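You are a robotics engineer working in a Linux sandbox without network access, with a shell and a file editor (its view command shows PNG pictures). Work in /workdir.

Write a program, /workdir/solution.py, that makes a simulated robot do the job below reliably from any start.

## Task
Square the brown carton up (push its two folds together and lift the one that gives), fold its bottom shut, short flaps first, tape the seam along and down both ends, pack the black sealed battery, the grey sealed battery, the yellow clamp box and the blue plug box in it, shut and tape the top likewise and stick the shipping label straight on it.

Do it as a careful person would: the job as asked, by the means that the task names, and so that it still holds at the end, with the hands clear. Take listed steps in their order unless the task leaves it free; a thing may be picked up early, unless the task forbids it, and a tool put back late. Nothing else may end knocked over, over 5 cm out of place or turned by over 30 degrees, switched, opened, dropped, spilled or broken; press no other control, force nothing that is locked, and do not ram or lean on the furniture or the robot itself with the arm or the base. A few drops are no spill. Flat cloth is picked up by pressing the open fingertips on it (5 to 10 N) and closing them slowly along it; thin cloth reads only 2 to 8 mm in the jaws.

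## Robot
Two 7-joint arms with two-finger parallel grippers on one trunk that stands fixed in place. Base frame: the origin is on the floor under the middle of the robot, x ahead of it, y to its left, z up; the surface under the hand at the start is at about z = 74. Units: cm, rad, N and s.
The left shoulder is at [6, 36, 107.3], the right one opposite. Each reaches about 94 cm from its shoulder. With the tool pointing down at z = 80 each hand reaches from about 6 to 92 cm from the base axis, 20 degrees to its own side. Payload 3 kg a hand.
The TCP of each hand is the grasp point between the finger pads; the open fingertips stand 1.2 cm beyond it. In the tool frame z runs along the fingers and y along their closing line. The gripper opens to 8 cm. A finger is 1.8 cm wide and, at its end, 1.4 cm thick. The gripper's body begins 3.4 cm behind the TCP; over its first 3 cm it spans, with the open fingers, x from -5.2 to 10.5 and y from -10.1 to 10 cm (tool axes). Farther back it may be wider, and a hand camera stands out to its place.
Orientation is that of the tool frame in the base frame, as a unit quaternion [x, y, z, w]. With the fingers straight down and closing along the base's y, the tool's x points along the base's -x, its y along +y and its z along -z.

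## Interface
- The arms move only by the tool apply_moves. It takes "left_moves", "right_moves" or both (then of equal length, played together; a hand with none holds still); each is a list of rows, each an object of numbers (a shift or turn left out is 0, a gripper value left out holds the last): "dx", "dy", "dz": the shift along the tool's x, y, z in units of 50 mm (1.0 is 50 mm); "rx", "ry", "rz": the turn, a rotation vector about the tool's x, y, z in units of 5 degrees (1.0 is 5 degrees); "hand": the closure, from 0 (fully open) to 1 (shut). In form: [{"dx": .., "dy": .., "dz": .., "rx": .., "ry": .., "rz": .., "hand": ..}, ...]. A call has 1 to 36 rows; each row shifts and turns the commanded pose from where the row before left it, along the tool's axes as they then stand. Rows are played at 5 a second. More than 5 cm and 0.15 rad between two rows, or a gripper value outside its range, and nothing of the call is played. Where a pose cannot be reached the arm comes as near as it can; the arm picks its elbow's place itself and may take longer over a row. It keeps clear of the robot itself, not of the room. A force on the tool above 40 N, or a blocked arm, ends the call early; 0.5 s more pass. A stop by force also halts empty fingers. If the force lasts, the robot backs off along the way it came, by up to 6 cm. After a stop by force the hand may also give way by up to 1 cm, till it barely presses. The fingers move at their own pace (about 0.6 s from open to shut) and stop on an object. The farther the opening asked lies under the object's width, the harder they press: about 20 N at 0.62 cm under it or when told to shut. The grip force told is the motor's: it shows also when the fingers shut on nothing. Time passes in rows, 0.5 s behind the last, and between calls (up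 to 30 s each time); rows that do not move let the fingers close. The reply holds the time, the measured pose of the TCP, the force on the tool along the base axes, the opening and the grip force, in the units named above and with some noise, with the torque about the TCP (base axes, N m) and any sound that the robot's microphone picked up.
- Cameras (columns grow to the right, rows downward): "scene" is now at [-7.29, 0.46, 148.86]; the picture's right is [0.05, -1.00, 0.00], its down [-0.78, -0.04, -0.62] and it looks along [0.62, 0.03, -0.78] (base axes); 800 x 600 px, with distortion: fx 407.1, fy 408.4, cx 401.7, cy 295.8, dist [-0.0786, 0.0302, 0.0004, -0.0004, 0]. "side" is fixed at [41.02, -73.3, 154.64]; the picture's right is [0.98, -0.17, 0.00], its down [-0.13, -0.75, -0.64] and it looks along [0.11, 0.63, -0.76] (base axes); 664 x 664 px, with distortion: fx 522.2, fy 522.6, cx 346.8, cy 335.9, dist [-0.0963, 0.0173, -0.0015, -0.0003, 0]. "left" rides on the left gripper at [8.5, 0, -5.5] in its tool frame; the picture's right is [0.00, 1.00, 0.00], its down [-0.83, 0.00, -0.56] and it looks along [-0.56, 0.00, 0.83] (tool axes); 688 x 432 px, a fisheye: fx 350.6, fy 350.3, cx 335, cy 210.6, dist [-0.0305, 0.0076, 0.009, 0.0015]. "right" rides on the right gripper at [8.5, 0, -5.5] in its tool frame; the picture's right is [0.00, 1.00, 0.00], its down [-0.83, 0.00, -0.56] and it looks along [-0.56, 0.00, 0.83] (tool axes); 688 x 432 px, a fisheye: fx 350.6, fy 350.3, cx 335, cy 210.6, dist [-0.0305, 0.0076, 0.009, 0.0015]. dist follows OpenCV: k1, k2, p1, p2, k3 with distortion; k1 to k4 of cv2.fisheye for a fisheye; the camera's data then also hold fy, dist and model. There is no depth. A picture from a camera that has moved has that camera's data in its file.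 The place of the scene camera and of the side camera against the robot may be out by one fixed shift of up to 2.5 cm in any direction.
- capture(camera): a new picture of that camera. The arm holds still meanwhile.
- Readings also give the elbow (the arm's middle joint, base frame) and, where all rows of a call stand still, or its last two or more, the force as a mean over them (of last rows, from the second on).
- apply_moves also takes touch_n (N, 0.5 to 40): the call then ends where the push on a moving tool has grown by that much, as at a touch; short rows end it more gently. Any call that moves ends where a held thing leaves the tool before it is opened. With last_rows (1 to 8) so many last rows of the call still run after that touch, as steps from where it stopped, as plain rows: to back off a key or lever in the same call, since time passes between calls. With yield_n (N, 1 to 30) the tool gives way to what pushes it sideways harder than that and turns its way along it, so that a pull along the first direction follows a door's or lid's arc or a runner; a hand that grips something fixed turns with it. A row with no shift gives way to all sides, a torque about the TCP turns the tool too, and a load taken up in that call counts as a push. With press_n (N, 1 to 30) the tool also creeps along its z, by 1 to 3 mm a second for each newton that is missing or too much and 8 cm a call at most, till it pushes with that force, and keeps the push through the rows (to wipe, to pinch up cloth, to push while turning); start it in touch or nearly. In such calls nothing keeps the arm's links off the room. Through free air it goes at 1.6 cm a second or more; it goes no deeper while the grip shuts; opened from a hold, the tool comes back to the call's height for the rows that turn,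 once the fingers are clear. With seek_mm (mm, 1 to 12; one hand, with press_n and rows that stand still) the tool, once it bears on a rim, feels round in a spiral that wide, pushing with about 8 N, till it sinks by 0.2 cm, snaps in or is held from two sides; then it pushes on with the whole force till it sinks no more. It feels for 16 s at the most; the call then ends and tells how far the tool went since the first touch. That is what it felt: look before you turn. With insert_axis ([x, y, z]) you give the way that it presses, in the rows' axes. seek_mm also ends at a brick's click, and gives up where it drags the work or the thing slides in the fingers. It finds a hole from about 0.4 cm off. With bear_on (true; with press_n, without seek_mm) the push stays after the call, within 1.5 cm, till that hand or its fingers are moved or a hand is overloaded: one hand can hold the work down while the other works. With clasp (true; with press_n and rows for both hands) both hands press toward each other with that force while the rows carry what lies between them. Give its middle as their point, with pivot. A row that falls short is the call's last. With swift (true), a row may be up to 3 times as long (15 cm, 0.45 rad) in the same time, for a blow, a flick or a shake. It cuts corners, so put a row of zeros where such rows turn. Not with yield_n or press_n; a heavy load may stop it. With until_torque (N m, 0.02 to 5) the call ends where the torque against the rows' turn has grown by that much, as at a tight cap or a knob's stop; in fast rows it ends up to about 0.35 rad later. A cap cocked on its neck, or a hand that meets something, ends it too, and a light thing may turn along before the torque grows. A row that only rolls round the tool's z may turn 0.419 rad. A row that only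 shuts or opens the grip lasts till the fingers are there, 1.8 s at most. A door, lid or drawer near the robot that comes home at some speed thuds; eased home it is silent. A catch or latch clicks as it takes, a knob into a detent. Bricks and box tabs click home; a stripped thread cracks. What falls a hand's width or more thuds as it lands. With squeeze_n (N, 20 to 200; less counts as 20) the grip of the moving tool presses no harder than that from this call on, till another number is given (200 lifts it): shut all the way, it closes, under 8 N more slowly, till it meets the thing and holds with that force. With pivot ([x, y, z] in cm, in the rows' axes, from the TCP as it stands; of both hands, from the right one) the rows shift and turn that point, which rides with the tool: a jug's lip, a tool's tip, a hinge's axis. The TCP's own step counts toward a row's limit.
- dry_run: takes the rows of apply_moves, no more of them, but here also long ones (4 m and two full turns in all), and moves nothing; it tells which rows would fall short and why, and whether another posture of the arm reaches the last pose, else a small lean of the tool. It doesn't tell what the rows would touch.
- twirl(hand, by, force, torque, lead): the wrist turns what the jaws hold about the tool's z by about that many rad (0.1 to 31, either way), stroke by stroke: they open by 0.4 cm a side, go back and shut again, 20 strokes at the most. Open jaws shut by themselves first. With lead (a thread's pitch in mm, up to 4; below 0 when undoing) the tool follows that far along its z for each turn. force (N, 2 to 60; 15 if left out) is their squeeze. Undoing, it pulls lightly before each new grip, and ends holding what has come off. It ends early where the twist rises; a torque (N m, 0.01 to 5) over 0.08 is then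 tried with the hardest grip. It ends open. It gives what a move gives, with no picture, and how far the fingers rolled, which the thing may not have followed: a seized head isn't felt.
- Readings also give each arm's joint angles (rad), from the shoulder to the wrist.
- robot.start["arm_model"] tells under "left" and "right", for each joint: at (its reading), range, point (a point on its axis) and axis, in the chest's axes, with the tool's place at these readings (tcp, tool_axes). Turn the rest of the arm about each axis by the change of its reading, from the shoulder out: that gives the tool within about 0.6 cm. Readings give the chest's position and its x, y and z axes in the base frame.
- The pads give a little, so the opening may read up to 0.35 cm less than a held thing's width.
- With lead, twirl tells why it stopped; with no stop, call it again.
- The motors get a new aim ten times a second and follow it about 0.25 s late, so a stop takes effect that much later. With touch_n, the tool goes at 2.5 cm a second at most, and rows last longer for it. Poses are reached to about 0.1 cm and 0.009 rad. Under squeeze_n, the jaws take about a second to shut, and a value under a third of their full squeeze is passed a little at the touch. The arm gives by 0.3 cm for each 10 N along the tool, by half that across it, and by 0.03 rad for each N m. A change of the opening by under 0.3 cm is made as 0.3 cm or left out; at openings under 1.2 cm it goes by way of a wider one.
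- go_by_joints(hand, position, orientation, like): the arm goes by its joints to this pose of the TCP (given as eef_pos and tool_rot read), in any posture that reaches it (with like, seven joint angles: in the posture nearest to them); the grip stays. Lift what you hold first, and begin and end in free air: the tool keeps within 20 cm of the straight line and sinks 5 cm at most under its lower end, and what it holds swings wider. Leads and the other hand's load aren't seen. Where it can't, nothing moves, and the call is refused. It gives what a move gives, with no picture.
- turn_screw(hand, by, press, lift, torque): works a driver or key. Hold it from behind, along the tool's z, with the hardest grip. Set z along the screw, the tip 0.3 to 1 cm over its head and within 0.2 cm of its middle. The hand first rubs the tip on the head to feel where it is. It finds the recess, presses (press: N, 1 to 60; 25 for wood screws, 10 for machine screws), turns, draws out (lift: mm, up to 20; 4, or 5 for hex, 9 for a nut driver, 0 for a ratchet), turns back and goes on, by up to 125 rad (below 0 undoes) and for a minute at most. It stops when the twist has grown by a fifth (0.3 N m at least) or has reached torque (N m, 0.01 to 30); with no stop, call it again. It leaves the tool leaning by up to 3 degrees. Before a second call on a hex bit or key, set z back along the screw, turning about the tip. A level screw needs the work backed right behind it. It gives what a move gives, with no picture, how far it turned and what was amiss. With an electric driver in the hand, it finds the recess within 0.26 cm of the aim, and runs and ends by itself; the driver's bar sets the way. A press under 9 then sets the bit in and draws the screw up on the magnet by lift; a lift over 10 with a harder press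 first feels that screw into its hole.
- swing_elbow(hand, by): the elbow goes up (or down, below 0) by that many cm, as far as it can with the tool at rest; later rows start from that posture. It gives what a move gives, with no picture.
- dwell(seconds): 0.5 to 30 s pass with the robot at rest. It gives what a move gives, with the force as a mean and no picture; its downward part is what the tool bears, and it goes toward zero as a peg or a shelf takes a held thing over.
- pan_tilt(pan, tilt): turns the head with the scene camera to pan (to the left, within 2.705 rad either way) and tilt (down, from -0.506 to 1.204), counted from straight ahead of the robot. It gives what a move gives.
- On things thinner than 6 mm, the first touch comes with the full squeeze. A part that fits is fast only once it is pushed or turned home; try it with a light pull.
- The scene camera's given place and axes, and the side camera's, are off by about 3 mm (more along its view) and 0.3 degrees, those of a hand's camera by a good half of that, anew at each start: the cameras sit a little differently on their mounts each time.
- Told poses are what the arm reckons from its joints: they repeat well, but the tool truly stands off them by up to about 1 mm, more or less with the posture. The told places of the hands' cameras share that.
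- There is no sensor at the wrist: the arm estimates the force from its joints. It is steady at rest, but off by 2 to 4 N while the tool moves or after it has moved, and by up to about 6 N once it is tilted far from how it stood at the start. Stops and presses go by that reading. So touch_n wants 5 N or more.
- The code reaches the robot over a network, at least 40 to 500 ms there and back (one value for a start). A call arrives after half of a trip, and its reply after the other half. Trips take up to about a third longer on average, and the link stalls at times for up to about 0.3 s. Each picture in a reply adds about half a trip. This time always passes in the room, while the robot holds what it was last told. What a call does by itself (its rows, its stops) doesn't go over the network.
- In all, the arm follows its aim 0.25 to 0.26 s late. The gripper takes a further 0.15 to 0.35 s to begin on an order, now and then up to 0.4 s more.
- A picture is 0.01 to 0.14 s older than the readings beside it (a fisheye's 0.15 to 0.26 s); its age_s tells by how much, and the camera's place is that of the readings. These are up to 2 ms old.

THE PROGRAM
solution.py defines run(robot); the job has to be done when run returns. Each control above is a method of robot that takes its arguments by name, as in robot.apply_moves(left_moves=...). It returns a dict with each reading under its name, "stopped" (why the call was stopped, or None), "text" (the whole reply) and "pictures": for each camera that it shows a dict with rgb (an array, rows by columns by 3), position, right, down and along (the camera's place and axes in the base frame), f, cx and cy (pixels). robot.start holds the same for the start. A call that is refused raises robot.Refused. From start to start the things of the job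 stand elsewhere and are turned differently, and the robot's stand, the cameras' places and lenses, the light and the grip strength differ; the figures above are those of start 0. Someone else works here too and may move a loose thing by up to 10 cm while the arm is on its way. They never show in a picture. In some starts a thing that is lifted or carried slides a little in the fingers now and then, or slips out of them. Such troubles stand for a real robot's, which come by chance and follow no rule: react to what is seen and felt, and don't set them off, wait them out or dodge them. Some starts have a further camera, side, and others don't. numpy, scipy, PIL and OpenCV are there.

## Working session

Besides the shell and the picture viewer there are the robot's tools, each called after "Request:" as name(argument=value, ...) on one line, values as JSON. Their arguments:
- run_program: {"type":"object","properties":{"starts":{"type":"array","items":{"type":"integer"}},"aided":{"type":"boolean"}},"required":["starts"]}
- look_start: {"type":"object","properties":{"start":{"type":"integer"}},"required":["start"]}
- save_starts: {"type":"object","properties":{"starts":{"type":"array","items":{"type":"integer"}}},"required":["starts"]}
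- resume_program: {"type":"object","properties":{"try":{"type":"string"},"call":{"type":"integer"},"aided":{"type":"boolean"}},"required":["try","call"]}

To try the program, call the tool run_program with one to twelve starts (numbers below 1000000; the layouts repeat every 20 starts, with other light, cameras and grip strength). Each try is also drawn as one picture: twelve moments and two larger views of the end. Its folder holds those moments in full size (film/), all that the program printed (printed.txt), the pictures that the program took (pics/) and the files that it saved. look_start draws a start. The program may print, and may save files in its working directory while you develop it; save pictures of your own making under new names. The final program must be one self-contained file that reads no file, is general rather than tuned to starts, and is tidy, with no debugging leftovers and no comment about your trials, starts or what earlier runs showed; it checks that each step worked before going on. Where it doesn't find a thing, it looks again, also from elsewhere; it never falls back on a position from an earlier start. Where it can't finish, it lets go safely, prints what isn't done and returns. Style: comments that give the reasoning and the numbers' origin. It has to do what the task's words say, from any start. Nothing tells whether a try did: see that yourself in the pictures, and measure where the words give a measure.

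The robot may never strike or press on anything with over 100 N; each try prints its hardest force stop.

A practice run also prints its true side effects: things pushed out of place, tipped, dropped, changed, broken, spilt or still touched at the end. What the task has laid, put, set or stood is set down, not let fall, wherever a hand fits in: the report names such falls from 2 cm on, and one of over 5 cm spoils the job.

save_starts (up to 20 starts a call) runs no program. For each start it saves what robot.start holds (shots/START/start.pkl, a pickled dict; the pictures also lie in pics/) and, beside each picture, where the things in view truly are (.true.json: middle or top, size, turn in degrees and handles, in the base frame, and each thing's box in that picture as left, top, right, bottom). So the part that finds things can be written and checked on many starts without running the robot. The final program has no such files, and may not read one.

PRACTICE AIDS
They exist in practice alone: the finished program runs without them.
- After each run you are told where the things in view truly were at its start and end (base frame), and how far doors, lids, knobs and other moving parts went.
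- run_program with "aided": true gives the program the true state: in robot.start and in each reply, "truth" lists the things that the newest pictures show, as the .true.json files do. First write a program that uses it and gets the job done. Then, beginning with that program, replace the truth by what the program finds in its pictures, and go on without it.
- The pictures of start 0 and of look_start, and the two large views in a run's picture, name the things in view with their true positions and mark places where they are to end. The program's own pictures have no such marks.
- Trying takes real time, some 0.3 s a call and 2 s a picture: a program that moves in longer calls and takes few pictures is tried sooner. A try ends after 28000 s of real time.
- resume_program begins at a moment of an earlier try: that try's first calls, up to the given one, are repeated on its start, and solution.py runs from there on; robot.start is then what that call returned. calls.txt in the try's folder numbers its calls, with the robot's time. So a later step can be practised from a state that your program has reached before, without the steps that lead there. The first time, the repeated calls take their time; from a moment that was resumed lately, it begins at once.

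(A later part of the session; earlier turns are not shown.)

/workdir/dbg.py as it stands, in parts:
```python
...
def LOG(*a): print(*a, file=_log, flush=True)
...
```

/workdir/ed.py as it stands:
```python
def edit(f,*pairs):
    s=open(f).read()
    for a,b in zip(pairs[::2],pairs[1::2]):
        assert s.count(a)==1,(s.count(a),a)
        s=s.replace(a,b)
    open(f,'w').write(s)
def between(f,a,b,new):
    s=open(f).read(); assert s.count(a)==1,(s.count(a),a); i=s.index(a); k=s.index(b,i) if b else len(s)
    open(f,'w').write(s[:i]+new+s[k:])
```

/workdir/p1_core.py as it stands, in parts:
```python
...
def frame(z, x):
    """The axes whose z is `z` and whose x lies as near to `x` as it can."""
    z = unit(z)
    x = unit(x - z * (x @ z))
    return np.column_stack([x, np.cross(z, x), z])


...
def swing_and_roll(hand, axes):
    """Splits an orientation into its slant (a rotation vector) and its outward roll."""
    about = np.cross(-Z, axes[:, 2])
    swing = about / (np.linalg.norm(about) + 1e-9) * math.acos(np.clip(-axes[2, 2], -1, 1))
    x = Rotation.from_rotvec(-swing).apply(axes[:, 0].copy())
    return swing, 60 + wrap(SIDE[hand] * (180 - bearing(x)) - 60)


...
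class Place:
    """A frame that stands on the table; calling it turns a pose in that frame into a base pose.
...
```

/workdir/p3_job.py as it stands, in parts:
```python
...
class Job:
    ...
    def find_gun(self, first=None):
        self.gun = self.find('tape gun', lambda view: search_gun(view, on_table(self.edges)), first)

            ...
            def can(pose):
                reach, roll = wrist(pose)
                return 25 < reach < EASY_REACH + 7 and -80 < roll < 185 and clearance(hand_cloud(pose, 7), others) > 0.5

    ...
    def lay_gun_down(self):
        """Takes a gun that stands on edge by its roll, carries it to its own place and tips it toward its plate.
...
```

```bash
cd /workdir && ls && sed -n 690,1100p p3_job.py
```

```text
aid.py
base.py
cam.py
camlib.py
col.py
cv.py
dbg.py
e.py
e1.py
e10.py
e11.py
e12.py
e13.py
e2.py
e3.py
e4.py
e5.py
e6.py
e7.py
e8.py
e9.py
ed.py
fs.py
fs2.py
g1.py
g2.py
k1.py
k2.py
k3.py
k4.py
k5.py
kin.py
lays.json
ld.py
lg
lg2
lq
ls_
lx
mk
mont.py
p1_core.py
p2_vision.py
p3_job.py
pics
runs
rv.py
shots
solution.py
start0
sv.py
t1.py
t10.py
t11.py
t12.py
t13.py
t14.py
t15.py
t16.py
t17.py
t18.py
t19.py
t2.py
t20.py
t21.py
t22.py
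t23.py
t24.py
t25.py
t3.py
t4.py
t5.py
t6.py
t7.py
t8.py
t9.py
tl.py
tl2.py
tl3.py
ts.py
v
vt.py
x1.py
x2.py
x3.py
x4.py
x5.py
x6.py
        arms.wait(4)
        # The left hand moves onto its flap's face and presses the carton down while the last flap is pushed over.
        arms.go(left=[left_edge(70, FLAP, 0.2), left_edge(50, 9, 0.3), left_edge(40, 13), on_left_flap(11, 6),
                      on_left_flap(6, 3.5)], step=3)
        arms.go(left=[on_left_flap(3, 3.5), on_left_flap(0.2, 3)], step=0.8)
        arms.bear('left', 16)
        arms.go(right=[behind_right_flap(deg, 6.8 if deg < 50 else 6) for deg in (-35, -15, 0, 15, 30, 45, 60, 75, 88)], step=1)
        arms.wait(6)
        arms.settle('left')
        arms.go(left=[on_left_flap(*point) for point in ((1, 3), (3, 3.5), (6, 5), (9, 7), (12, 9))],
                right=[behind_right_flap(*point) for point in ((70, 6), (52, 6), (30, 7), (10, 10), (0, 16))], step=2)
        self.see_box((50, 50, 89, 89))
        if min(self.flaps[:2]) < 35:
            raise Trouble('the long flaps do not stay folded')

    def fold_bottom(self):
        self.attempt(lambda: self.spread_flap(64, 34), self.see_box)
        self.release_flap(34)
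        self.fold()

    # -------------------------------------------------------------------------- taping

    def gun_goal(self):
        """Just short of the gun's own place; or, if it has to be turned over first, where there is room for that."""
        if self.gun.side < 0:
            return Place(self.home.x - 3, self.box.y - 34, -47, -1)
        return Place(*self.home.point(-2 * X)[:2], self.home.yaw + 6)

    def gun_route(self, others):
        """The cheapest way to the gun's goal, on a grid of its roll's place (2 cm) and its yaw (10 degrees).

        A step costs more the nearer the gun comes to other things, to the table's edge or to the end of the arms' reach.
        """
        goal, taken = self.gun_goal(), np.zeros(PLAN.shape[:2], bool)
        for thing in others:
            taken |= footprint(corners([thing]))
        room = (ndimage.distance_transform_edt(~taken) - ndimage.distance_transform_edt(taken)) / 2
        hubs = PLAN[::4, ::4]
        far = np.minimum(*(np.linalg.norm(hubs - SHOULDER[:2] * (1, side), axis=2) for side in (1, -1)))
        cost = np.dstack([1 + 50 * ~on_table(self.edges, 6)[::4, ::4] + np.maximum(0, far - EASY_REACH)] * 36)
        points = (cloud(*[(low, (*high[:2], 0)) for low, high in GUN_PARTS]) - HUB)[:, :2]
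        for k in range(36):
            shape = np.zeros((81, 81), np.uint8)
            shape[tuple(40 + np.round(2 * points @ Place(0, 0, 10 * k, goal.side).axes[:2, :2].T).astype(int).T)] = 1
            cost[..., k] += 3 * np.maximum(0, 3 - cv2.erode(room, shape)[::4, ::4])**2

        def state(place):
            return V(*(place.point(HUB)[:2] - hubs[0, 0]) / 2, place.yaw / 10)

        def cell(numbers):
            return tuple(np.round(numbers).astype(int) % cost.shape)

        steps = np.concatenate([np.eye(3, dtype=int), -np.eye(3, dtype=int)])
        left = np.full(cost.shape, np.inf)
        left[cell(state(goal))] = 0
        for _ in range(120):
            left = np.minimum(left, cost + np.min([np.roll(left, step, (0, 1, 2)) for step in steps], axis=0))
        way = [np.round(state(self.gun))]
        while 0 < left[cell(way[-1])] < np.inf:
            way.append(min(way[-1] + steps, key=lambda numbers: left[cell(numbers)]))
        end = way[-1] + wrap(state(goal) - way[-1], 1)
        way = ndimage.uniform_filter1d([state(self.gun)] * 3 + way + [end] * 3, 5, axis=0, mode='nearest')
        return [Place(*(hubs[0, 0] + 2 * V(x, y) - Place(0, 0, 10 * k, goal.side).point(HUB)[:2]), 10 * k, goal.side)
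                for x, y, k in way]

    def plan_slide(self):
        """The hand that can follow the gun's way the farthest, its poses, and whether it grips.

        A grip on the handle steers best. Where there is no room for that, the open fingertips press on the roll.
        """
        others = self.fixtures(gun=False) + self.goods() + [solid(self.box, (-12.5, -9, 0), (12.5, 9, self.crease + 4))]
        holds = [(True, GUN_GRIP - back * X, spin, lean) for back in (2, 6, 10) for spin in (0, 180) for lean in (0, 25, -25)]
        holds += [(False, HUB + 1.2 * Z, spin, lean) for spin in range(0, 360, 15) for lean in (0, 20, -20)]
        route, ways = self.gun_route(others), []
        for hand, (grips, spot, spin, lean) in itertools.product(HANDS, holds):
            def wrist(pose):
                """How far the arm has to reach, and how far its last joint has to roll (it can from -119 to 209)."""
                arm = backed(pose, 24)[0] - SHOULDER * (1, SIDE[hand], 1)
                return np.linalg.norm(arm), swing_and_roll(hand, pose[1])[1] + SIDE[hand] * bearing(arm)

            def can(pose):
                reach, roll = wrist(pose)
                return 25 < reach < EASY_REACH + 7 and -80 < roll < 185 and clearance(hand_cloud(pose, 7), others) > 0.5

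            poses = list(itertools.takewhile(can, (place(spot, rot(Z, spin) @ rot(Y, lean) @ DOWN) for place in route)))
            if len(poses) > 4:
                strain = abs(lean) / 8 + abs(np.mean([wrist(pose)[1] for pose in poses]) - 50) / 50
                ways.append((len(poses) + 100 * grips - strain, hand, poses, grips))
        for _, hand, poses, grips in sorted(ways, key=lambda way: -way[0]):
            if self.arms.reaches(hand, way_over(hand, self.arms.aim[hand], poses[0], self.crease + 12)):
                return hand, poses, grips
        raise Trouble('the tape gun lies where no hand gets at it')

    def slide_gun(self):
        arms, (hand, poses, grips) = self.arms, self.plan_slide()
        arms.travel(self.crease + 12, 7, **{hand: shifted(poses[0], 4.5 * Z)})
        touched = arms.one(hand, shifted(poses[0], 0 * Z if grips else -1.2 * Z), step=0.4, touch_n=10)
        if grips and not touched:
            arms.jaws(0, hand, squeeze_n=85)
            arms.one(hand, poses, step=2, may_stop=True)
            arms.jaws(5, hand)
        elif touched and not grips:
            pressed = arms.aim[hand][0] - poses[0][0] - 0.4 * Z         # the arm's give makes 13 N of that
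            arms.one(hand, [shifted(pose, pressed) for pose in poses], step=2, turn=3, may_stop=True)
        arms.one(hand, shifted(arms.aim[hand], 5 * Z), step=1.5)

    def turn_gun_over(self):
        """Tilts a gun that lies on its wrong side about the line from its roll's rim to its roller's, and lets it sink over.

        The hand starts out leaning the other way, so that it is level when the gun has turned by 125 degrees.
        """
        arms, edge = self.arms, 8.33 * heading(43)
        hinge, (position, axes) = self.gun.point(edge), self.gun(GUN_GRIP - 7 * X, frame(slant(X, 50), Z))
        turns = {deg: rot(np.cross(Z, self.gun.axes @ edge), deg) for deg in range(0, 126, 5)}
        way = [(hinge + turn @ (position - hinge) + 5.8 * max(0, -cos(deg)) * Z, turn @ axes) for deg, turn in turns.items()]
        arms.travel(self.crease + 12, 6, right=shifted(way[0], 5 * Z))
        if arms.go(right=way[0], step=0.5, touch_n=12):
            raise Trouble('the fingers missed the tape gun')
        arms.jaws(0, 'right', squeeze_n=85)
        arms.go(right=way, step=1.6, turn=6, may_stop=True)
        arms.jaws(OPEN, 'right')
        arms.go(right=backed(arms.aim['right'], 8), step=1, may_stop=True)

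    def lay_gun_down(self):
        """Takes a gun that stands on edge by its roll, carries it to its own place and tips it toward its plate.

        At 50 degrees it is well past its balance, and the hand's body is still 2 cm over the table.
        """
        arms, gun, high = self.arms, self.gun, 8.6
        x, y, _ = (self.home or gun).point(HUB * (0, 1, 0))
        ends = sorted((X, -X), key=lambda end: abs(swing_and_roll('right', gun(Z, frame(-Z, end))[1])[1] - 30))
        for end, turn in itertools.product(ends, (0, 40, -40, 80, -80)):
            def tipped(deg, lift):
                return Place(x, y, gun.yaw + turn)((high * cos(deg) + 2.9 * sin(deg) + lift) * Z, rot(X, deg) @ frame(-Z, end))

            grip = gun(high * Z, frame(-Z, end))
            way = [shifted(grip, 9 * Z), tipped(0, 9), tipped(0, 1), tipped(25, 1), tipped(50, 1), tipped(50, 0.2)]
            there = way_over('right', arms.aim['right'], backed(grip, 5), self.crease + 12)
            if (clearance(hand_cloud(way[-1], OPEN), self.fixtures(gun=False)) > 0.5
                    and arms.reaches('right', there + [grip] + way + [backed(way[-1], 8)])):
                break
        else:
            raise Trouble('the tape gun stands where the hand does not get at it')
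        arms.go(right=there, gap=OPEN)
        if not arms.go(right=grip, step=0.5, touch_n=10):
            arms.jaws(0, 'right', squeeze_n=60)
            if arms.gap('right') > 4:
                arms.go(right=way, step=2.5, turn=6, may_stop=True)
        arms.jaws(OPEN, 'right')
        arms.go(right=backed(arms.aim['right'], 8), step=1)

    def see_gun(self, slack=12):
        """Looks at the gun from close by. One that has fallen is first brought back to within `slack` of its place."""
        def astray():
            goal, most = (self.home, slack) if self.gun.side > 0 else (self.gun_goal(), 5)
            return self.gun.apart(goal) > most or abs(wrap(self.gun.yaw - goal.yaw)) > 20

        for _ in range(16):
            before = self.gun
            if not before.side or self.home and astray():
                (self.slide_gun if before.side else self.lay_gun_down)()
                self.find_gun()
                continue
            # Tilted toward the roll, the camera has the handle and the hub in one picture.
            self.arms.travel(self.crease + 12, OPEN, right=look_pose(before.point((-14, -2, 30)), before.point((-4, -1, 3)),
                                                                     -before.axes[:, 0]))
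            self.gun, fit = see_gun_at(self.view('right'), before)
            if fit < 0.5:
                self.find_gun()
            elif self.gun.apart(before) < 3 and before.side < 0:
                self.turn_gun_over()
                self.find_gun()
            elif self.gun.apart(before) < 3:
                self.home = self.home or self.gun
                if not astray():
                    return
        raise Trouble('the tape gun could not be brought back to its place')

    def on_handle(self, off, turn=np.eye(3)):
        return self.gun(GUN_GRIP + off, turn @ DOWN @ GUN_SLANT)

    def take_gun(self):
        arms = self.arms
        for _ in range(3):
            self.see_gun()
            # On the handle alone a weak grip is prised open by 4 N at the roller. So the fingers
            # slide along it until one of them bears on the roll, which they push 0.8 cm ahead.
            short = self.on_handle(-2 * X)
            arms.travel(12, 5.5, right=shifted(short, 4 * Z))
            if not arms.go(right=short, step=0.5, touch_n=12):
                arms.jaws(2.7, 'right')
                arms.go(right=self.on_handle(0.8 * X), step=0.4)
                arms.jaws(0, 'right', squeeze_n=85)
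                if abs(arms.gap('right') - 2.2) < 0.5:
                    self.put_back['right'] = self.return_gun
                    return
                arms.jaws(4, 'right')
            arms.go(right=[short, shifted(short, 10 * Z)], step=2)
        raise Trouble('the tape gun could not be picked up')

    def lifting_gun(self, slid=0.0):
        """The gun's head may lie under the label's free end, so it is swung aside before it is lifted."""
        return [self.on_handle(V(-slid, 0, high), rot(Z, swing) @ rot(Y, 2)) for high, swing in ((0.7, 0), (0.7, 22), (10, 22))]

    def return_gun(self):
        arms, (_, y, high) = self.arms, self.roller_at()
        self.gun = self.home
        over = shifted(arms.aim['right'], max(0, self.crease + 5 - high) * Z)
        way = [over, shifted(over, -(y + 24) * Y)] if y > -12 else []
        arms.go(right=way + [self.roller(0, 12, 50, -28, 60, 20)], step=3.5)
        slid = self.gun_in_hand()[1]
        arms.go(right=self.lifting_gun(slid)[-1], step=3.5)
        arms.go(right=self.lifting_gun(slid)[::-1], step=1.6, turn=6)
        arms.go(right=self.on_handle(-slid * X), step=0.3, touch_n=10)
        arms.jaws(3.6, 'right')
        self.put_back.pop('right', None)
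        arms.go(right=[self.on_handle(V(-slid - 1.2, 0, high)) for high in (0, 12)], step=2.5)

    def gun_in_hand(self):
        """By how much the gun is turned in the jaws, and how far it has slid out of them.

        The handle's top passes right under the hand's camera. It reaches 12.3 cm out of the fingers
        when it is held as it should be, and its end comes into the picture at 8.3.
        """
        view, (position, axes) = self.view('right'), self.arms.pose('right')
        xs, ys = np.arange(0, 8.3, 0.1), np.arange(-3.5, 3.5, 0.05)
        red = sample(view.colour('red')[0], view.project(position + [[axes @ GUN_SLANT.T @ (x, y, -1.45) for y in ys] for x in xs]))
        handle = xs[red.sum(1) > 15]
        if not len(handle):
            raise Trouble('the tape gun is not seen in the fingers')
        outer = red[xs > 5.7].sum(0) + 1e-6
        return bearing((7, outer @ ys / outer.sum())), 12.3 - handle[-1] if handle[-1] < 8 else 0.0

    def roller(self, x, high, lean, y=0, tip=0, yaw=0):
        """The pose with the roller there; `lean` turns the handle from upright toward the robot, `tip` to the left.

        The gun is carried low and tipped: should it slip, it then falls flat on the side that it lay on.
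        """
        turned = rot(Z, self.askew)
        axes = rot(Z, yaw) @ rot(X, -tip) @ frame(Y, V(-sin(lean), 0, cos(lean)))
        return self.box(V(x, y, high), axes @ turned.T @ GUN_SLANT, GUN_SLANT.T @ turned @ ROLLER)

    def roller_at(self):
        position, axes = self.arms.pose('right')
        return self.box.local(position + axes @ GUN_SLANT.T @ rot(Z, self.askew) @ ROLLER)

    def feel(self, start, toward, attitude, give, most):
        """Steps the roller toward the carton until it lags its aim by `give`, or has gone `most`.

        The wrist's give is a finer gauge than the force that the arm estimates. A weak grip is
        prised open before the wrist gives that much; it then presses as hard as it can.
        Returns the last aim, and whether the give was reached.
        """
        def lag():
            return (aim - self.roller_at()) @ toward

        aim, gone = start, 0.0
        free = lag()
        while gone < most and lag() - free < give:
            gone = min(most, gone + max(0.2, give + 0.1 - (lag() - free)))
            aim = start + gone * toward
            self.arms.go(right=self.roller(aim[0], aim[2], *attitude), step=0.4)
        return aim, lag() - free >= give

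    def touch(self, start, toward, attitude, give):
        aim, met = self.feel(start, toward, attitude, give, 3.5)
        if not met:
            raise Trouble('the roller did not meet the carton')
        return aim

    def start_tape(self, top):
        """Rolls the tape up the far wall and over the edge; returns where that edge is."""
        arms, low, clear = self.arms, top - 7, LONG + BOARD / 2 + ROLLER_RADIUS + 1.6
        arms.go(right=self.lifting_gun(), step=1.6, turn=6)
        arms.go(right=[self.roller(15, 12, 40, -32, 55), self.roller(17, low + 5, 20, -22, 50), self.roller(17, low + 1, 8, -12, 40),
                       self.roller(17, low, 8, -3, 25), self.roller(clear, low, *ON_FAR_WALL)], step=3)
        if self.gun_in_hand()[1]:
            raise Trouble('the tape gun has slid in the fingers')
        touching = self.touch(V(clear, 0, low), -X, ON_FAR_WALL, 0.25)
        edge = self.roller_at()[0] - ROLLER_RADIUS
        # The tape takes hold under about 3 N, at 0.1 cm of give a newton. It is then heard to unroll, every 2 cm.
        arms.listen()
        for give, most in ((0.3, 0.9), (0.5, 1.8), (0.7, 2.7)):
            far = self.feel(touching, -X, ON_FAR_WALL, give, most)[0][0]
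            arms.go(right=self.roller(far - 0.1, low + 3.4, *ON_FAR_WALL), step=0.6)
            if 'rip' in arms.listen():
                break
            arms.go(right=[self.roller(touching[0] + off, high, *ON_FAR_WALL)
                           for off, high in ((0.6, low + 3.4), (0.6, low), (0, low))], step=0.8)
        else:
            raise Trouble('the tape does not take hold')
        arms.go(right=[self.roller(far - 0.2, top - 0.5, *ON_FAR_WALL), self.roller(edge + 0.6, top + 0.9, *ON_FAR_WALL),
                       self.roller(edge + 0.2, top + 1.6, *ON_TOP), self.roller(edge - 0.6, top + 1.8, *ON_TOP)], step=0.6)
        return edge

    def run_tape(self):
        """Up the far wall, along the seam toward the robot, and down the near wall."""
        arms, box, top = self.arms, self.box, self.crease + 1.5 * BOARD

        def on_both_flaps(high):
            return box(V(-7.5, 0, top + high), frame(slant(heading(-52), 33), -heading(-52)), TIP_FORE)

        def beside_seam(high):
            return box(V(-2, 6.3, top + high), frame(slant(-Y, 38), Y), TIP_FORE)

        arms.travel(top + 12, OPEN, left=on_both_flaps(7))
        arms.go(left=on_both_flaps(0.3), step=0.8)
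        arms.bear('left', 16)
        straight, self.askew = self.gun_in_hand()[0], 0.0
        far = self.start_tape(top)
        high = self.touch(V(far - 0.6, 0, top + 1.8), -Z, ON_TOP, 0.2)[2]
        arms.go(right=self.roller(3.5, high, *ON_TOP), step=0.7)
        # A third of the seam is taped and holds; the left hand makes way.
        arms.settle('left')
        arms.go(left=[shifted(arms.aim['left'], 3 * Z), shifted(arms.aim['left'], 5 * Z + 6 * Y), beside_seam(4)], step=2)
        arms.settle('left')
        arms.go(left=beside_seam(0.3), step=1)
        arms.bear('left', 14)
        # The more the gun leans, the more the wrist gives; so the roller is aimed deeper toward the near edge.
        near = far - 2 * LONG - BOARD
        arms.go(right=[self.roller(-5, high - 0.05, 22), self.roller(near, high - 0.25, 55), self.roller(near - 1.0, high - 0.3, 60),
                       self.roller(near - 1.8, high - 1.0, *ON_NEAR_WALL), self.roller(near - 2.0, top - 1.2, *ON_NEAR_WALL)],
                step=0.7, turn=3)
        self.end_tape(near - 1.9, top, straight)
        arms.settle('left')
        arms.go(left=[shifted(arms.aim['left'], by) for by in (5 * Z, 8 * Z + 12 * Y)], step=3)

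    def end_tape(self, start, top, straight):
        """Rolls the tape down the near wall and cuts it. A weak grip lets the gun turn by up to 8 degrees
        each time the roller is pressed on, so its handle is looked at before and after."""
        arms = self.arms
        self.askew = self.gun_in_hand()[0] - straight
        arms.listen()
        # The tape sticks on only if the roller meets the wall within about 2 cm of where it left the top.
        for depth in (0.8, 0.3, 1.3):
            arms.go(right=[self.roller(start, high, *ON_NEAR_WALL) for high in (self.roller_at()[2], top - depth)], step=0.7)
            (x, _, _), firm = self.feel(V(start, 0, top - depth), X, ON_NEAR_WALL, 0.4, 1.5)
            if 'rip' in arms.listen():
                break
        reckoned = self.roller_at()
        level = 2 * top - depth - reckoned[2]               # the aim that puts the sagging roller level with the top
        self.askew = self.gun_in_hand()[0] - straight
        # A weak grip creeps under the load, so the hand then follows it up on the way down.
        x += self.roller_at()[0] - reckoned[0] + (0 if firm else 0.4)
        arms.go(right=self.roller(x, level - 6.3, *ON_NEAR_WALL), step=0.7, turn=3)
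        arms.listen()
        # The blade meets the wall at a lean of 43 degrees. Tilting on about the blade draws the tape over its teeth.
        for off, lean in ((0, 43), (0.3, 40), (0.9, 37), (1.6, 34), (2.4, 33)):
            arms.go(right=self.roller(x - off, level - 6.3, lean), step=0.7, turn=3)
            if 'snap' in arms.listen():
                break
        # Tape that is not quite through parts as the gun goes sideways, while the left hand still holds the carton.
        arms.go(right=[self.roller(x - 3.6, top - 6, 38), self.roller(x - 4.2, top - 5, 35, -5, 10, 6)], step=1)
        # So near the shoulder, the hand would tip through the line of its forearm if it weren't yawed too.
        arms.go(right=[self.roller(-16, top - 4, 35, -15, 32, 16), self.roller(-8, 12, 42, -23, 50, 20)], step=3)

    def taped(self):
        """Looks at the seam and at 4.5 cm of each end wall below it.

        The tape is glossy, so its own colour varies; but it is always redder than the card beside it, by 0.12 or more.
        """
        top, redder = self.crease + 1.5 * BOARD, []
        self.see_box(SHUT)
        self.arms.travel(top + 12, may_stop=True,
                         **{hand: self.box(V(16 * end, 3 * end, top + 10), frame(-Z, end * X)) for hand, end in SIDE.items()})
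        for hand, end in SIDE.items():
            view = self.view(hand)
            line = V(*[(end * x, 0, top) for x in range(12)], *[(end * (LONG + BOARD / 2), 0, top - z) for z in (1.5, 2.5, 3.5, 4.5)])
            on, beside = (sample(view.red, view.project(self.box.point([line + y * Y for y in ys]))).mean(0)
                          for ys in ((-1.2, -0.6, 0.6, 1.2), (-4.4, -3.8, 3.8, 4.4)))
            redder += list(on - beside)
        return min(redder) > 0.06

    def tape(self):
        """If the gun slips out on its way back, it is fetched, and the seam is taped again only if that is needed."""
        self.home, laid = None, False

        def once():
            self.park()
            if not laid:
                self.take_gun()
                self.run_tape()
                self.return_gun()
            self.see_gun(3.5)
            self.park()
            if not laid and not self.taped():
                raise Trouble('the tape does not lie along the whole seam and down both ends')

        def look_again():
            nonlocal laid
            self.see_box()
            laid = min(self.flaps[:2]) > 80 and self.taped()
            self.find_gun()

        self.attempt(once, look_again, 5)

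    # -------------------------------------------------------------------------- packing

    def put_in(self, item, end, lean, opening):
        arms, (long, wide, high) = self.arms, item.size

        def inside(x, height, lean=0, y=PACK_Y):
            return self.box(V(x, y, height), rot(Y, -lean) @ frame(-Z, Y))

        # As far toward the end as the hand's body (10.3 to each side, 3.4 up) stays 0.4 cm off the wall.
        x = end * (11.6 - 10.3 * cos(lean) + 3.4 * sin(lean))
        down = FLOOR + (high - GRIP_DEPTH) * cos(lean) + wide / 2 * sin(lean)
        above, low = FLOOR + high + TERMINALS + 2, 4.1
        # The item passes the right wall's edge with 1 cm to spare; only then does the camera need room at the left flap.
        entry, passed = long / 2 - 7.5, self.crease + high - GRIP_DEPTH - 0.6
        if not self.carry(item, inside(0, 27, y=entry)):
```

```bash
cd /workdir && cat x5.py && cat mk && grep -n "def search_gun" -A75 p2_vision.py
```

```text
def stand_gun_on_edge(self):
    """Raises a gun that lies on its wrong side about the line from its roll's rim to its roller's."""
    arms, edge = self.arms, 8.33 * heading(43)
    hinge, (position, axes) = self.gun.point(edge), self.gun(GUN_GRIP - 2.8 * X, DOWN)
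    turns = [rot(np.cross(Z, self.gun.axes @ edge), deg) for deg in range(0, 91, 10)]
    way = [(hinge + turn @ (position - hinge), turn @ axes) for turn in turns]
    arms.travel(30, 6, right=backed(way[0], 5))
    if arms.go(right=way[0], step=0.5, touch_n=12):
        raise Trouble('the fingers missed the tape gun')
    arms.jaws(0, 'right', squeeze_n=85)
    arms.go(right=way, step=1.2, turn=4, may_stop=True)
    arms.jaws(OPEN, 'right')
    arms.go(right=backed(arms.aim['right'], 8), step=1, may_stop=True)


def experiment(j,arms):
    j.home=None; j.park(); j.see_gun(); home=j.home
    try:
        j.home=Place(home.x-9,home.y+3,-120); j.see_gun(4); j.home=home; LOG('LANDED')
        stand_gun_on_edge(j); j.find_gun()
        for _ in range(3):
          if not j.gun.side:
            j.gun=Place(j.gun.x,j.gun.y,j.gun.yaw+180,0); j.lay_gun_down(); j.find_gun(); LOG('MARK')
        j.see_gun(3.5)
    except Trouble as e: LOG(repr(e))
    LOG('HOME',j.home,_tr('red tape gun'))
#!/usr/bin/env python3
"""mk [final] | mk [last=N] [run step]"""
import sys,json,glob
a=sys.argv[1:]; src=''.join(open('/workdir/'+f).read() for f in ('p1_core.py','p2_vision.py','p3_job.py'))
if a!=['final']:
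    last=99; res=None
    ex=open('/workdir/'+a.pop(0)[2:]).read() if a and a[0].startswith('x=') else ''
    if a and a[0].startswith('last='): last=int(a.pop(0)[5:])
    if a:
        d=glob.glob('/workdir/runs/'+a[0]+'*')[0]; res=[r for r in map(json.loads,open(d+'/steps.jsonl')) if r['step']==int(a[1])][0]
        c=[l.split() for l in open(d+'/calls.txt') if l[0].isdigit()]
        print('try',d.split('/')[-1],'call',[l[0] for l in c if float(l[1])<=res['t']+.051 and l[3]!='dry_run'][-1])
    src+=open('/workdir/dbg.py').read()+'inf = math.inf\nRESUME = %r\nLAST = %d\n'%(res,last)
    if ex: src+=ex+'\ndef run(robot):\n    j=Job(robot); _job[0]=j; vars(j).update(_load(RESUME["state"])); experiment(j,j.arms)\n'
compile(src,'s','exec'); open('/workdir/solution.py','w').write(src)
465:def search_gun(view, within):
466-    """Tries each way of resting where its tape, its hub or its handle may show. On edge, its place is its roll's."""
467-    def worth(rest, numbers):
468-        def placed(faces):
469-            return Place(*numbers).point((faces - ROLL_MIDDLE) @ rest[1].T + rest[2] * Z)
470-
471-        from_hub = Place(*numbers).local(view.eye) @ rest[1][:, 2] > 0
472-        hub, plate = placed(HUB_FACE - 5.2 * Z * (not from_hub)), [] if from_hub else [placed(PLATE)]
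473-        return (overlap([view], 'tape', placed(ROLL), [hub, *plate]) / 2       # its gloss makes the tape the worse witness
474-                + overlap([view], 'red', np.concatenate([placed(HANDLE), hub]), plate))
475-
476-    starts = [(*(spot + ahead * heading(yaw)[:2]), yaw) for kind, ahead in (('tape', 0), ('red', 0), ('red', 12.5))
477-              for spot in spots(view, kind, 5, 2, within, 2) for yaw in range(-180, 180, 15)]
478-    if not starts:
479-        return None, 0.0
480-    found = [(*climb(lambda p: worth(rest, p), start, (2, 2, 12), 2), rest)
481-             for rest in RESTS for start in sorted(starts, key=lambda start: worth(rest, start))[-3:]]
482-    (x, y, yaw), area, (side, _, _) = max(found, key=lambda one: one[1])
483-    if side:
484-        return see_gun_at(view, Place(*(V(x, y) - Place(0, 0, yaw, side).point(HUB)[:2]), wrap(yaw), side))
485-    return Place(x, y, yaw, 0), area / 65               # about that much shows from any side
486-
487-
488-def see_label(views, starts):
489-    """The label on its feeder: a white patch in a dark block."""
490-    def worth(numbers):
491-        place = Place(*numbers)
492-        return overlap(views, 'black', place.point(FEEDER)) - 2 * overlap(views, 'black', place.point(LABEL + LABEL_HIGH * Z))
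493-
494-    rough = max((climb(worth, start, (2, 2, 12)) for start in starts), key=lambda found: found[1])[0]
495-    numbers, support = refine(views, 'white', standing(LABEL + LABEL_HIGH * Z), rough, (2, 2, 15))
496-    return Place(*numbers), support
497-
498-
499-def search_label(view, within):
500-    found = [see_label([view], [(spot[0] + dx, spot[1], yaw) for dx in (-3, 2) for yaw in (-25, 0, 25)])
501-             for spot in spots(view, 'black', 5, 4, within, 3)]
502-    return max(found + [(None, 0.0)], key=lambda pair: pair[1])
503-
504-
505-def table_edges(view):
506-    """The rectangle (front, back, right, left) that holds the most light grey and the least else."""
507-    bare = (np.abs(view.red) < 0.09) & (np.abs(view.yellow) < 0.09) & (view.light > -0.42)
508-    votes = plan_of(view, bare.astype(np.float32)) - 0.45
509-    rows, columns = slice(None), slice(*np.searchsorted(PLAN_Y, (-55, 55)))
510-
511-    def best_run(values):
512-        sums = np.r_[0, np.cumsum(values)]
513-        end = int((sums - np.minimum.accumulate(sums)).argmax())
514-        return slice(int(sums[:end + 1].argmin()), end)
515-
516-    for _ in range(2):
517-        rows = best_run((votes[:, columns] - 0.1).sum(1))
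518-        columns = best_run(votes[rows].sum(0))
519-    if rows.stop - rows.start < 80 or columns.stop - columns.start < 160:
520-        return None
521-    return PLAN_X[rows.start], PLAN_X[rows.stop - 1], PLAN_Y[columns.start], PLAN_Y[columns.stop - 1]
522-
523-
524-def on_table(edges, margin=0.0):
525-    front, back, right, left = edges
526-    return ((PLAN[..., 0] > front + margin) & (PLAN[..., 0] < back - margin)
527-            & (PLAN[..., 1] > right + margin) & (PLAN[..., 1] < left - margin))
528-
529-
530-def hidden_by(view, faces, margin):
531-    """The cells of the plan that this shape hides from the view."""
532-    points = faces.reshape(-1, 3)
533-    shadow = view.eye + (points - view.eye) * ((TABLE - view.eye[2]) / (points[:, 2:] - view.eye[2]))
534-    return footprint(shadow, margin)
535-
536-
537-def footprint(points, margin=0.0):
538-    """The cells of the plan within `margin` of the points' convex hull."""
539-    cells = (np.reshape(points, (-1, 3))[:, 1::-1] - (PLAN_Y[0], PLAN_X[0])) * 2
540-    mask = np.ones(PLAN.shape[:2], np.uint8)
```

```bash
cd /workdir && sed -n 425,465p p2_vision.py && grep -n "def find_gun" -B2 -A32 p3_job.py && grep -n "^class Place" -A45 p1_core.py
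```

```text
            best, best_fit = Item(name, place, size), fit - doubt
        if best_fit > 0.9:
            break
    return best, best_fit


def search_item(view, name, within):
    found = [see_item([view], name, [(*spot, yaw) for yaw in (0, 60, 120)])
             for spot in spots(view, GOODS[name][0], 2.5, 1.5, within, 3)]
    return max(found + [(None, 0.0)], key=lambda pair: pair[1])


def search_flat(view, within):
    """The flat carton, turned the way its dark slots tell."""
    middle = FLAT.mean((0, 1))
    spot = spots(view, 'brown', 0.9, 7, within, 1)
    if not spot:
        return None, 0.0
    place, fit = match([view], 'brown', FLAT - middle * X, [(*spot[0], yaw) for yaw in (0, 60, 120)], (3, 3, 16))
    ways = [Place(*(place.origin - middle[0] * heading(yaw))[:2], wrap(yaw)) for yaw in (place.yaw, place.yaw + 180)]

    def slot_depth(way):
        lines = [[(SLOT + du, v, 1.3) for v in (-12, -10, -8, -6, 6, 8, 10, 12)] for du in np.arange(-2, 2.1, 0.2)]
        light = sample(view.light, view.project(way.point(lines))).mean(1)
        return np.median(light) - light.min()

    return max(ways, key=slot_depth), fit


def see_gun_at(view, near):
    """The round hub fits whichever way the gun is turned, so the fit counts only as far as the handle shows.

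    With the plate on top, a third of the outline is the plate's and not quite where the shape has it.
    """
    place, fit = match([view], 'red', GUN[near.side] * (1, near.side, 1), [(near.x, near.y, near.yaw)])
    fit *= 1 if near.side > 0 else 1.5
    place = Place(place.x, place.y, place.yaw, near.side)
    return place, fit * np.nan_to_num(view.share('red', place.point([(x, -1.83, 4) for x in np.arange(-14.5, -5, 0.5)])))


def search_gun(view, within):
190-        self.items[name] = self.find(name, search, first, 0.5)
191-
192:    def find_gun(self, first=None):
193-        self.gun = self.find('tape gun', lambda view: search_gun(view, on_table(self.edges)), first)
194-
195-    def find_flat(self, first=None):
196-        self.flat = self.find('carton', lambda view: search_flat(view, on_table(self.edges, -8)), first, 0.4)
197-
198-    def see_flat(self):
199-        for _ in range(2):
200-            views = self.watch(self.flat.point(FLAT.mean((0, 1))))
201-            place, fit = match(views, 'brown', FLAT, [(self.flat.x, self.flat.y, self.flat.yaw)], (3, 3, 8))
202-            if fit > 0.5:
203-                self.flat = place
204-                return
205-            self.find_flat()
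206-        raise Trouble('the flat carton was not seen clearly')
207-
208-    def see_tube(self):
209-        """Updates the place of the lying carton and the angle of its short walls."""
210-        for _ in range(2):
211-            views, near = self.watch(self.flat.point(6 * Z)), (self.flat.x, self.flat.y, self.flat.yaw)
212-            rough = max((climb(lambda p: overlap(views, 'brown', tube(p)), (*near, angle), (2, 2, 6, 10), 2)
213-                         for angle in (10, 30, 55, 90)), key=lambda found: found[1])[0]
214-            numbers, fit = refine(views, 'brown', tube, rough, (2, 2, 8, 10))
215-            self.flat, self.opened = Place(*numbers[:3]), numbers[3]
216-            if fit > 0.4:
217-                return
218-        raise Trouble('the opened carton was not seen clearly')
219-
220-    def see_box(self, flaps=None):
221-        """Updates the place of the standing carton and how far its flaps are folded in, from a guess at those."""
222-        def shape(numbers):
223-            return carton(numbers, self.crease)
224-
121:class Place:
122-    """A frame that stands on the table; calling it turns a pose in that frame into a base pose.
123-
124-    With side -1 its points are mirrored in y, as those of a thing that lies on its other side;
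125-    side 0 marks one that stands on edge.
126-    """
127-
128-    def __init__(self, x, y, yaw, side=1):
129-        self.x, self.y, self.yaw, self.side = x, y, yaw, side
130-        self.origin, self.axes = V(x, y, TABLE), rot(Z, yaw) * (1, side, 1)
131-
132-    def __call__(self, point, axes, part=V(0, 0, 0)):
133-        return put(self.point(point), rot(Z, self.yaw) @ axes, part)
134-
135-    def point(self, local):
136-        return self.origin + np.asarray(local, float) @ self.axes.T
137-
138-    def local(self, point):
139-        return (np.asarray(point, float) - self.origin) @ self.axes
140-
141-    def apart(self, other):
142-        return math.hypot(self.x - other.x, self.y - other.y)
143-
144-    def __repr__(self):
145-        return '(%.1f, %.1f, %.1f deg)' % (self.x, self.y, self.yaw)
146-
147-
148-# ------------------------------------------------------------------------------ moving
149-
150-class Arms:
151-    """Turns poses into the relative rows of apply_moves, and keeps the newest readings."""
152-
153-    def __init__(self, robot):
154-        self.robot = robot
155-        self.now = dict(robot.start)
156-        self.aim = {hand: self.pose(hand) for hand in HANDS}
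157-        self.heard = ''
158-
159-    def pose(self, hand):
160-        return (V(*self.now[hand + '_eef_pos']),
161-                Rotation.from_quat(self.now[hand + '_tool_rot']).as_matrix())
162-
163-    def force(self, hand):
164-        return V(*self.now[hand + '_force'])
165-
166-    def torque(self, hand):
```

```bash
cd /workdir && grep -n "RESTS" -B8 -A10 p2_vision.py | sed -n 1,60p; ./ls_ 117 200 | tail -40
```

```text
362-       -1: np.concatenate([np.minimum(HANDLE, (-4, 9, 9)), np.maximum(HUB_FACE[1:], (-9, 1.9, 0))])}
363-# That plate, and the roll of tape with the stretch that runs from it to the roller.
364-PLATE = np.array([[(-4.2, 1.9, 0), (6.8, 1.9, 0), (15.4, -6, 0), (-4.2, -3.6, 0)]])
365-ROLL_MIDDLE = HUB - 2.6 * Z
366-ROLL = np.concatenate([disc(ROLL_MIDDLE + 2.4 * Z, 5), disc(ROLL_MIDDLE - 2.4 * Z, 5), [face(V(7.3, 4.4, 0.55), V(7.9, -8.5, 0), 4.8 * Z)],
367-                       [face(ROLL_MIDDLE + 5 * heading(a) - 2.4 * Z, 2.59 * heading(a + 105), 4.8 * Z) for a in range(0, 360, 30)]])
368-# How a fallen gun can rest: its side (0 on edge, with the plate toward -y), its turn, and the height of its roll's middle.
369-# On edge it stands on the roll and the handle's end, on the roll and the head, or on the handle's end and the head.
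370:RESTS = ((1, np.eye(3), 2.95), (-1, rot(X, 180), 2.85), (0, rot(Y, -20) @ rot(X, -90), 5), (0, rot(Y, 40) @ rot(X, -90), 5),
371-         (0, rot(Y, 186) @ rot(X, -90), 6.1))
372-# The label lies on its feeder, x pointing away from its free end.
373-LABEL_HIGH = 7.5
374-LABEL = np.array([face(V(-5.7, -3.8, 0), 11.4 * X, 7.6 * Y)])
375-# The face of the instruction card leans back from its foot.
376-LEAFLET = np.array([face(V(0, -21, 0), 42 * Y, V(15.7, 0, 26.5))])
377-FEEDER = block((-3.0, -5.9, 0), (8.3, 5.9, LABEL_HIGH))
378-
379-
380-def tube(numbers):
--
473-        return (overlap([view], 'tape', placed(ROLL), [hub, *plate]) / 2       # its gloss makes the tape the worse witness
474-                + overlap([view], 'red', np.concatenate([placed(HANDLE), hub]), plate))
475-
476-    starts = [(*(spot + ahead * heading(yaw)[:2]), yaw) for kind, ahead in (('tape', 0), ('red', 0), ('red', 12.5))
477-              for spot in spots(view, kind, 5, 2, within, 2) for yaw in range(-180, 180, 15)]
478-    if not starts:
479-        return None, 0.0
480-    found = [(*climb(lambda p: worth(rest, p), start, (2, 2, 12), 2), rest)
481:             for rest in RESTS for start in sorted(starts, key=lambda start: worth(rest, start))[-3:]]
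482-    (x, y, yaw), area, (side, _, _) = max(found, key=lambda one: one[1])
483-    if side:
484-        return see_gun_at(view, Place(*(V(x, y) - Place(0, 0, yaw, side).point(HUB)[:2]), wrap(yaw), side))
485-    return Place(x, y, yaw, 0), area / 65               # about that much shows from any side
486-
487-
488-def see_label(views, starts):
489-    """The label on its feeder: a white patch in a dark block."""
490-    def worth(numbers):
491-        place = Place(*numbers)
## 117_start117 0
```

```bash
cd /workdir && cat > e.py <<'EOF'
from ed import *
edit('p3_job.py', '''        ends = sorted((X, -X), key=lambda end: abs(swing_and_roll('right', gun(Z, frame(-Z, end))[1])[1] - 30))
        for end, turn in itertools.product(ends, (0, 40, -40, 80, -80)):
''','''        # The gun's head may stand 15 cm high, so the camera goes on the handle's side if it can.
        for end, turn in itertools.product((-X, X), (0, 40, -40, 80, -80)):
''')
EOF
PYTHONPATH=. python3 e.py
python3 - <<'EOF'
s=open('/workdir/x5.py').read()
s=s.replace("""            j.gun=Place(j.gun.x,j.gun.y,j.gun.yaw+180,0); j.lay_gun_down(); j.find_gun(); LOG('MARK')""","""            j.lay_gun_down(); j.find_gun(); LOG('MARK', j.gun, j.gun.side)""")
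open('/workdir/x5.py','w').write(s)
EOF
./mk x=x5.py 098_start117 4
```

```text
try 098_start117 call 119
```

Request:
resume_program(try="098_start117", call=119, aided=true)

```text
start 117: the program ran to its end; ended at 1390 s after 486 calls; force stops 0; side effects: none; picture: runs/118_start117/film.png
truly, at the start (base frame, cm): brown carton middle [58.0, 8.5, 74.2], turned -90.0 degrees; black sealed battery middle [62.9, 36.3, 76.9], turned -64.0 degrees; brown carton inside top [53.5, 8.5, 82.8], turned -90.0 degrees; grey sealed battery middle [57.7, 46.6, 76.9], turned 5.0 degrees; yellow clamp box middle [77.5, 18.4, 76.0], turned 23.0 degrees; blue plug box middle [76.4, 39.7, 76.2], turned -89.0 degrees; shipping label middle [75.5, -30.0, 81.5], turned -90.0 degrees; brown carton back bottom flap middle [48.6, -8.5, 75.2], turned to 0.0 degrees (shut 90.0, open 0.0); brown carton right bottom flap middle [49.0, -12.0, 74.5], turned to -0.0 degrees (shut 90.0, open 0.0); brown carton back wall middle [58.0, -8.5, 75.2], turned to 178.0 degrees (shut 90.0, open 0.0); brown carton right wall middle [58.0, -12.0, 74.5], turned to 2.0 degrees (shut 90.0, open 0.0); brown carton front bottom flap middle [48.6, 8.5, 74.2], turned to 0.0 degrees (shut 90.0, open 0.0); brown carton left bottom flap middle [49.0, 12.0, 74.9], turned to 0.0 degrees (shut 90.0, open 0.0); brown carton back top flap middle [67.4, -8.5, 75.2], turned to 0.0 degrees (shut 90.0, open 0.0); brown carton right top flap middle [67.0, -12.0, 74.5], turned to -0.0 degrees (shut 90.0, open 0.0); brown carton left wall middle [58.0, 12.0, 74.9], turned to 2.0 degrees (shut 90.0, open 0.0)
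truly, at the end (base frame, cm): brown carton middle [52.4, 15.9, 87.6], turned 180.0 degrees; black sealed battery middle [69.0, 46.9, 76.9], turned -90.0 degrees; brown carton inside top [52.3, 7.2, 92.1], turned 180.0 degrees; grey sealed battery middle [72.1, 30.8, 76.9], turned -90.0 degrees; yellow clamp box middle [57.0, 49.0, 76.0], turned 0.0 degrees; blue plug box middle [76.4, 39.7, 76.2], turned -89.0 degrees; shipping label middle [75.5, -30.0, 81.5], turned -90.0 degrees; brown carton front bottom flap middle [52.3, 12.5, 95.3], turned to 53.0 degrees (shut 90.0, open 0.0); brown carton right bottom flap middle [44.2, 7.2, 92.4], turned to 88.5 degrees (shut 90.0, open 0.0); red tape gun middle [59.4, -31.0, 79.2], turned -159.0 degrees; brown carton right wall middle [39.9, 7.3, 87.6], turned to 88.4 degrees (shut 90.0, open 0.0); brown carton front top flap middle [52.3, 15.8, 78.3], turned to 1.6 degrees (shut 90.0, open 0.0); brown carton left bottom flap middle [59.9, 7.3, 92.4], turned to 88.6 degrees (shut 90.0, open 0.0); brown carton back bottom flap middle [51.8, 1.9, 95.4], turned to 50.7 degrees (shut 90.0, open 0.0)
truly, parts that move: brown carton back bottom flap turns from 90 (shut) to 0 (open) degrees: 0 at the start, 0 to 50.7 on the way, 50.7 at the end; brown carton right bottom flap turns from 90 (shut) to 0 (open) degrees: -0 at the start, -0 to 88.5 on the way, 88.5 at the end; brown carton back wall turns from 90 (shut) to 0 (open) degrees: 178 at the start, 91.6 to 178 on the way, 91.6 at the end; brown carton right wall turns from 90 (shut) to 0 (open) degrees: 2 at the start, 2 to 88.4 on the way, 88.4 at the end; brown carton front bottom flap turns from 90 (shut) to 0 (open) degrees: 0 at the start, 0 to 53 on the way, 53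 at the end; brown carton left bottom flap turns from 90 (shut) to 0 (open) degrees: 0 at the start, 0 to 88.6 on the way, 88.6 at the end; brown carton back top flap turns from 90 (shut) to 0 (open) degrees: 0 at the start, 0 to 0.8 on the way, 0.8 at the end; brown carton right top flap turns from 90 (shut) to 0 (open) degrees: -0 at the start, -0 to -0 on the way, -0 at the end
```

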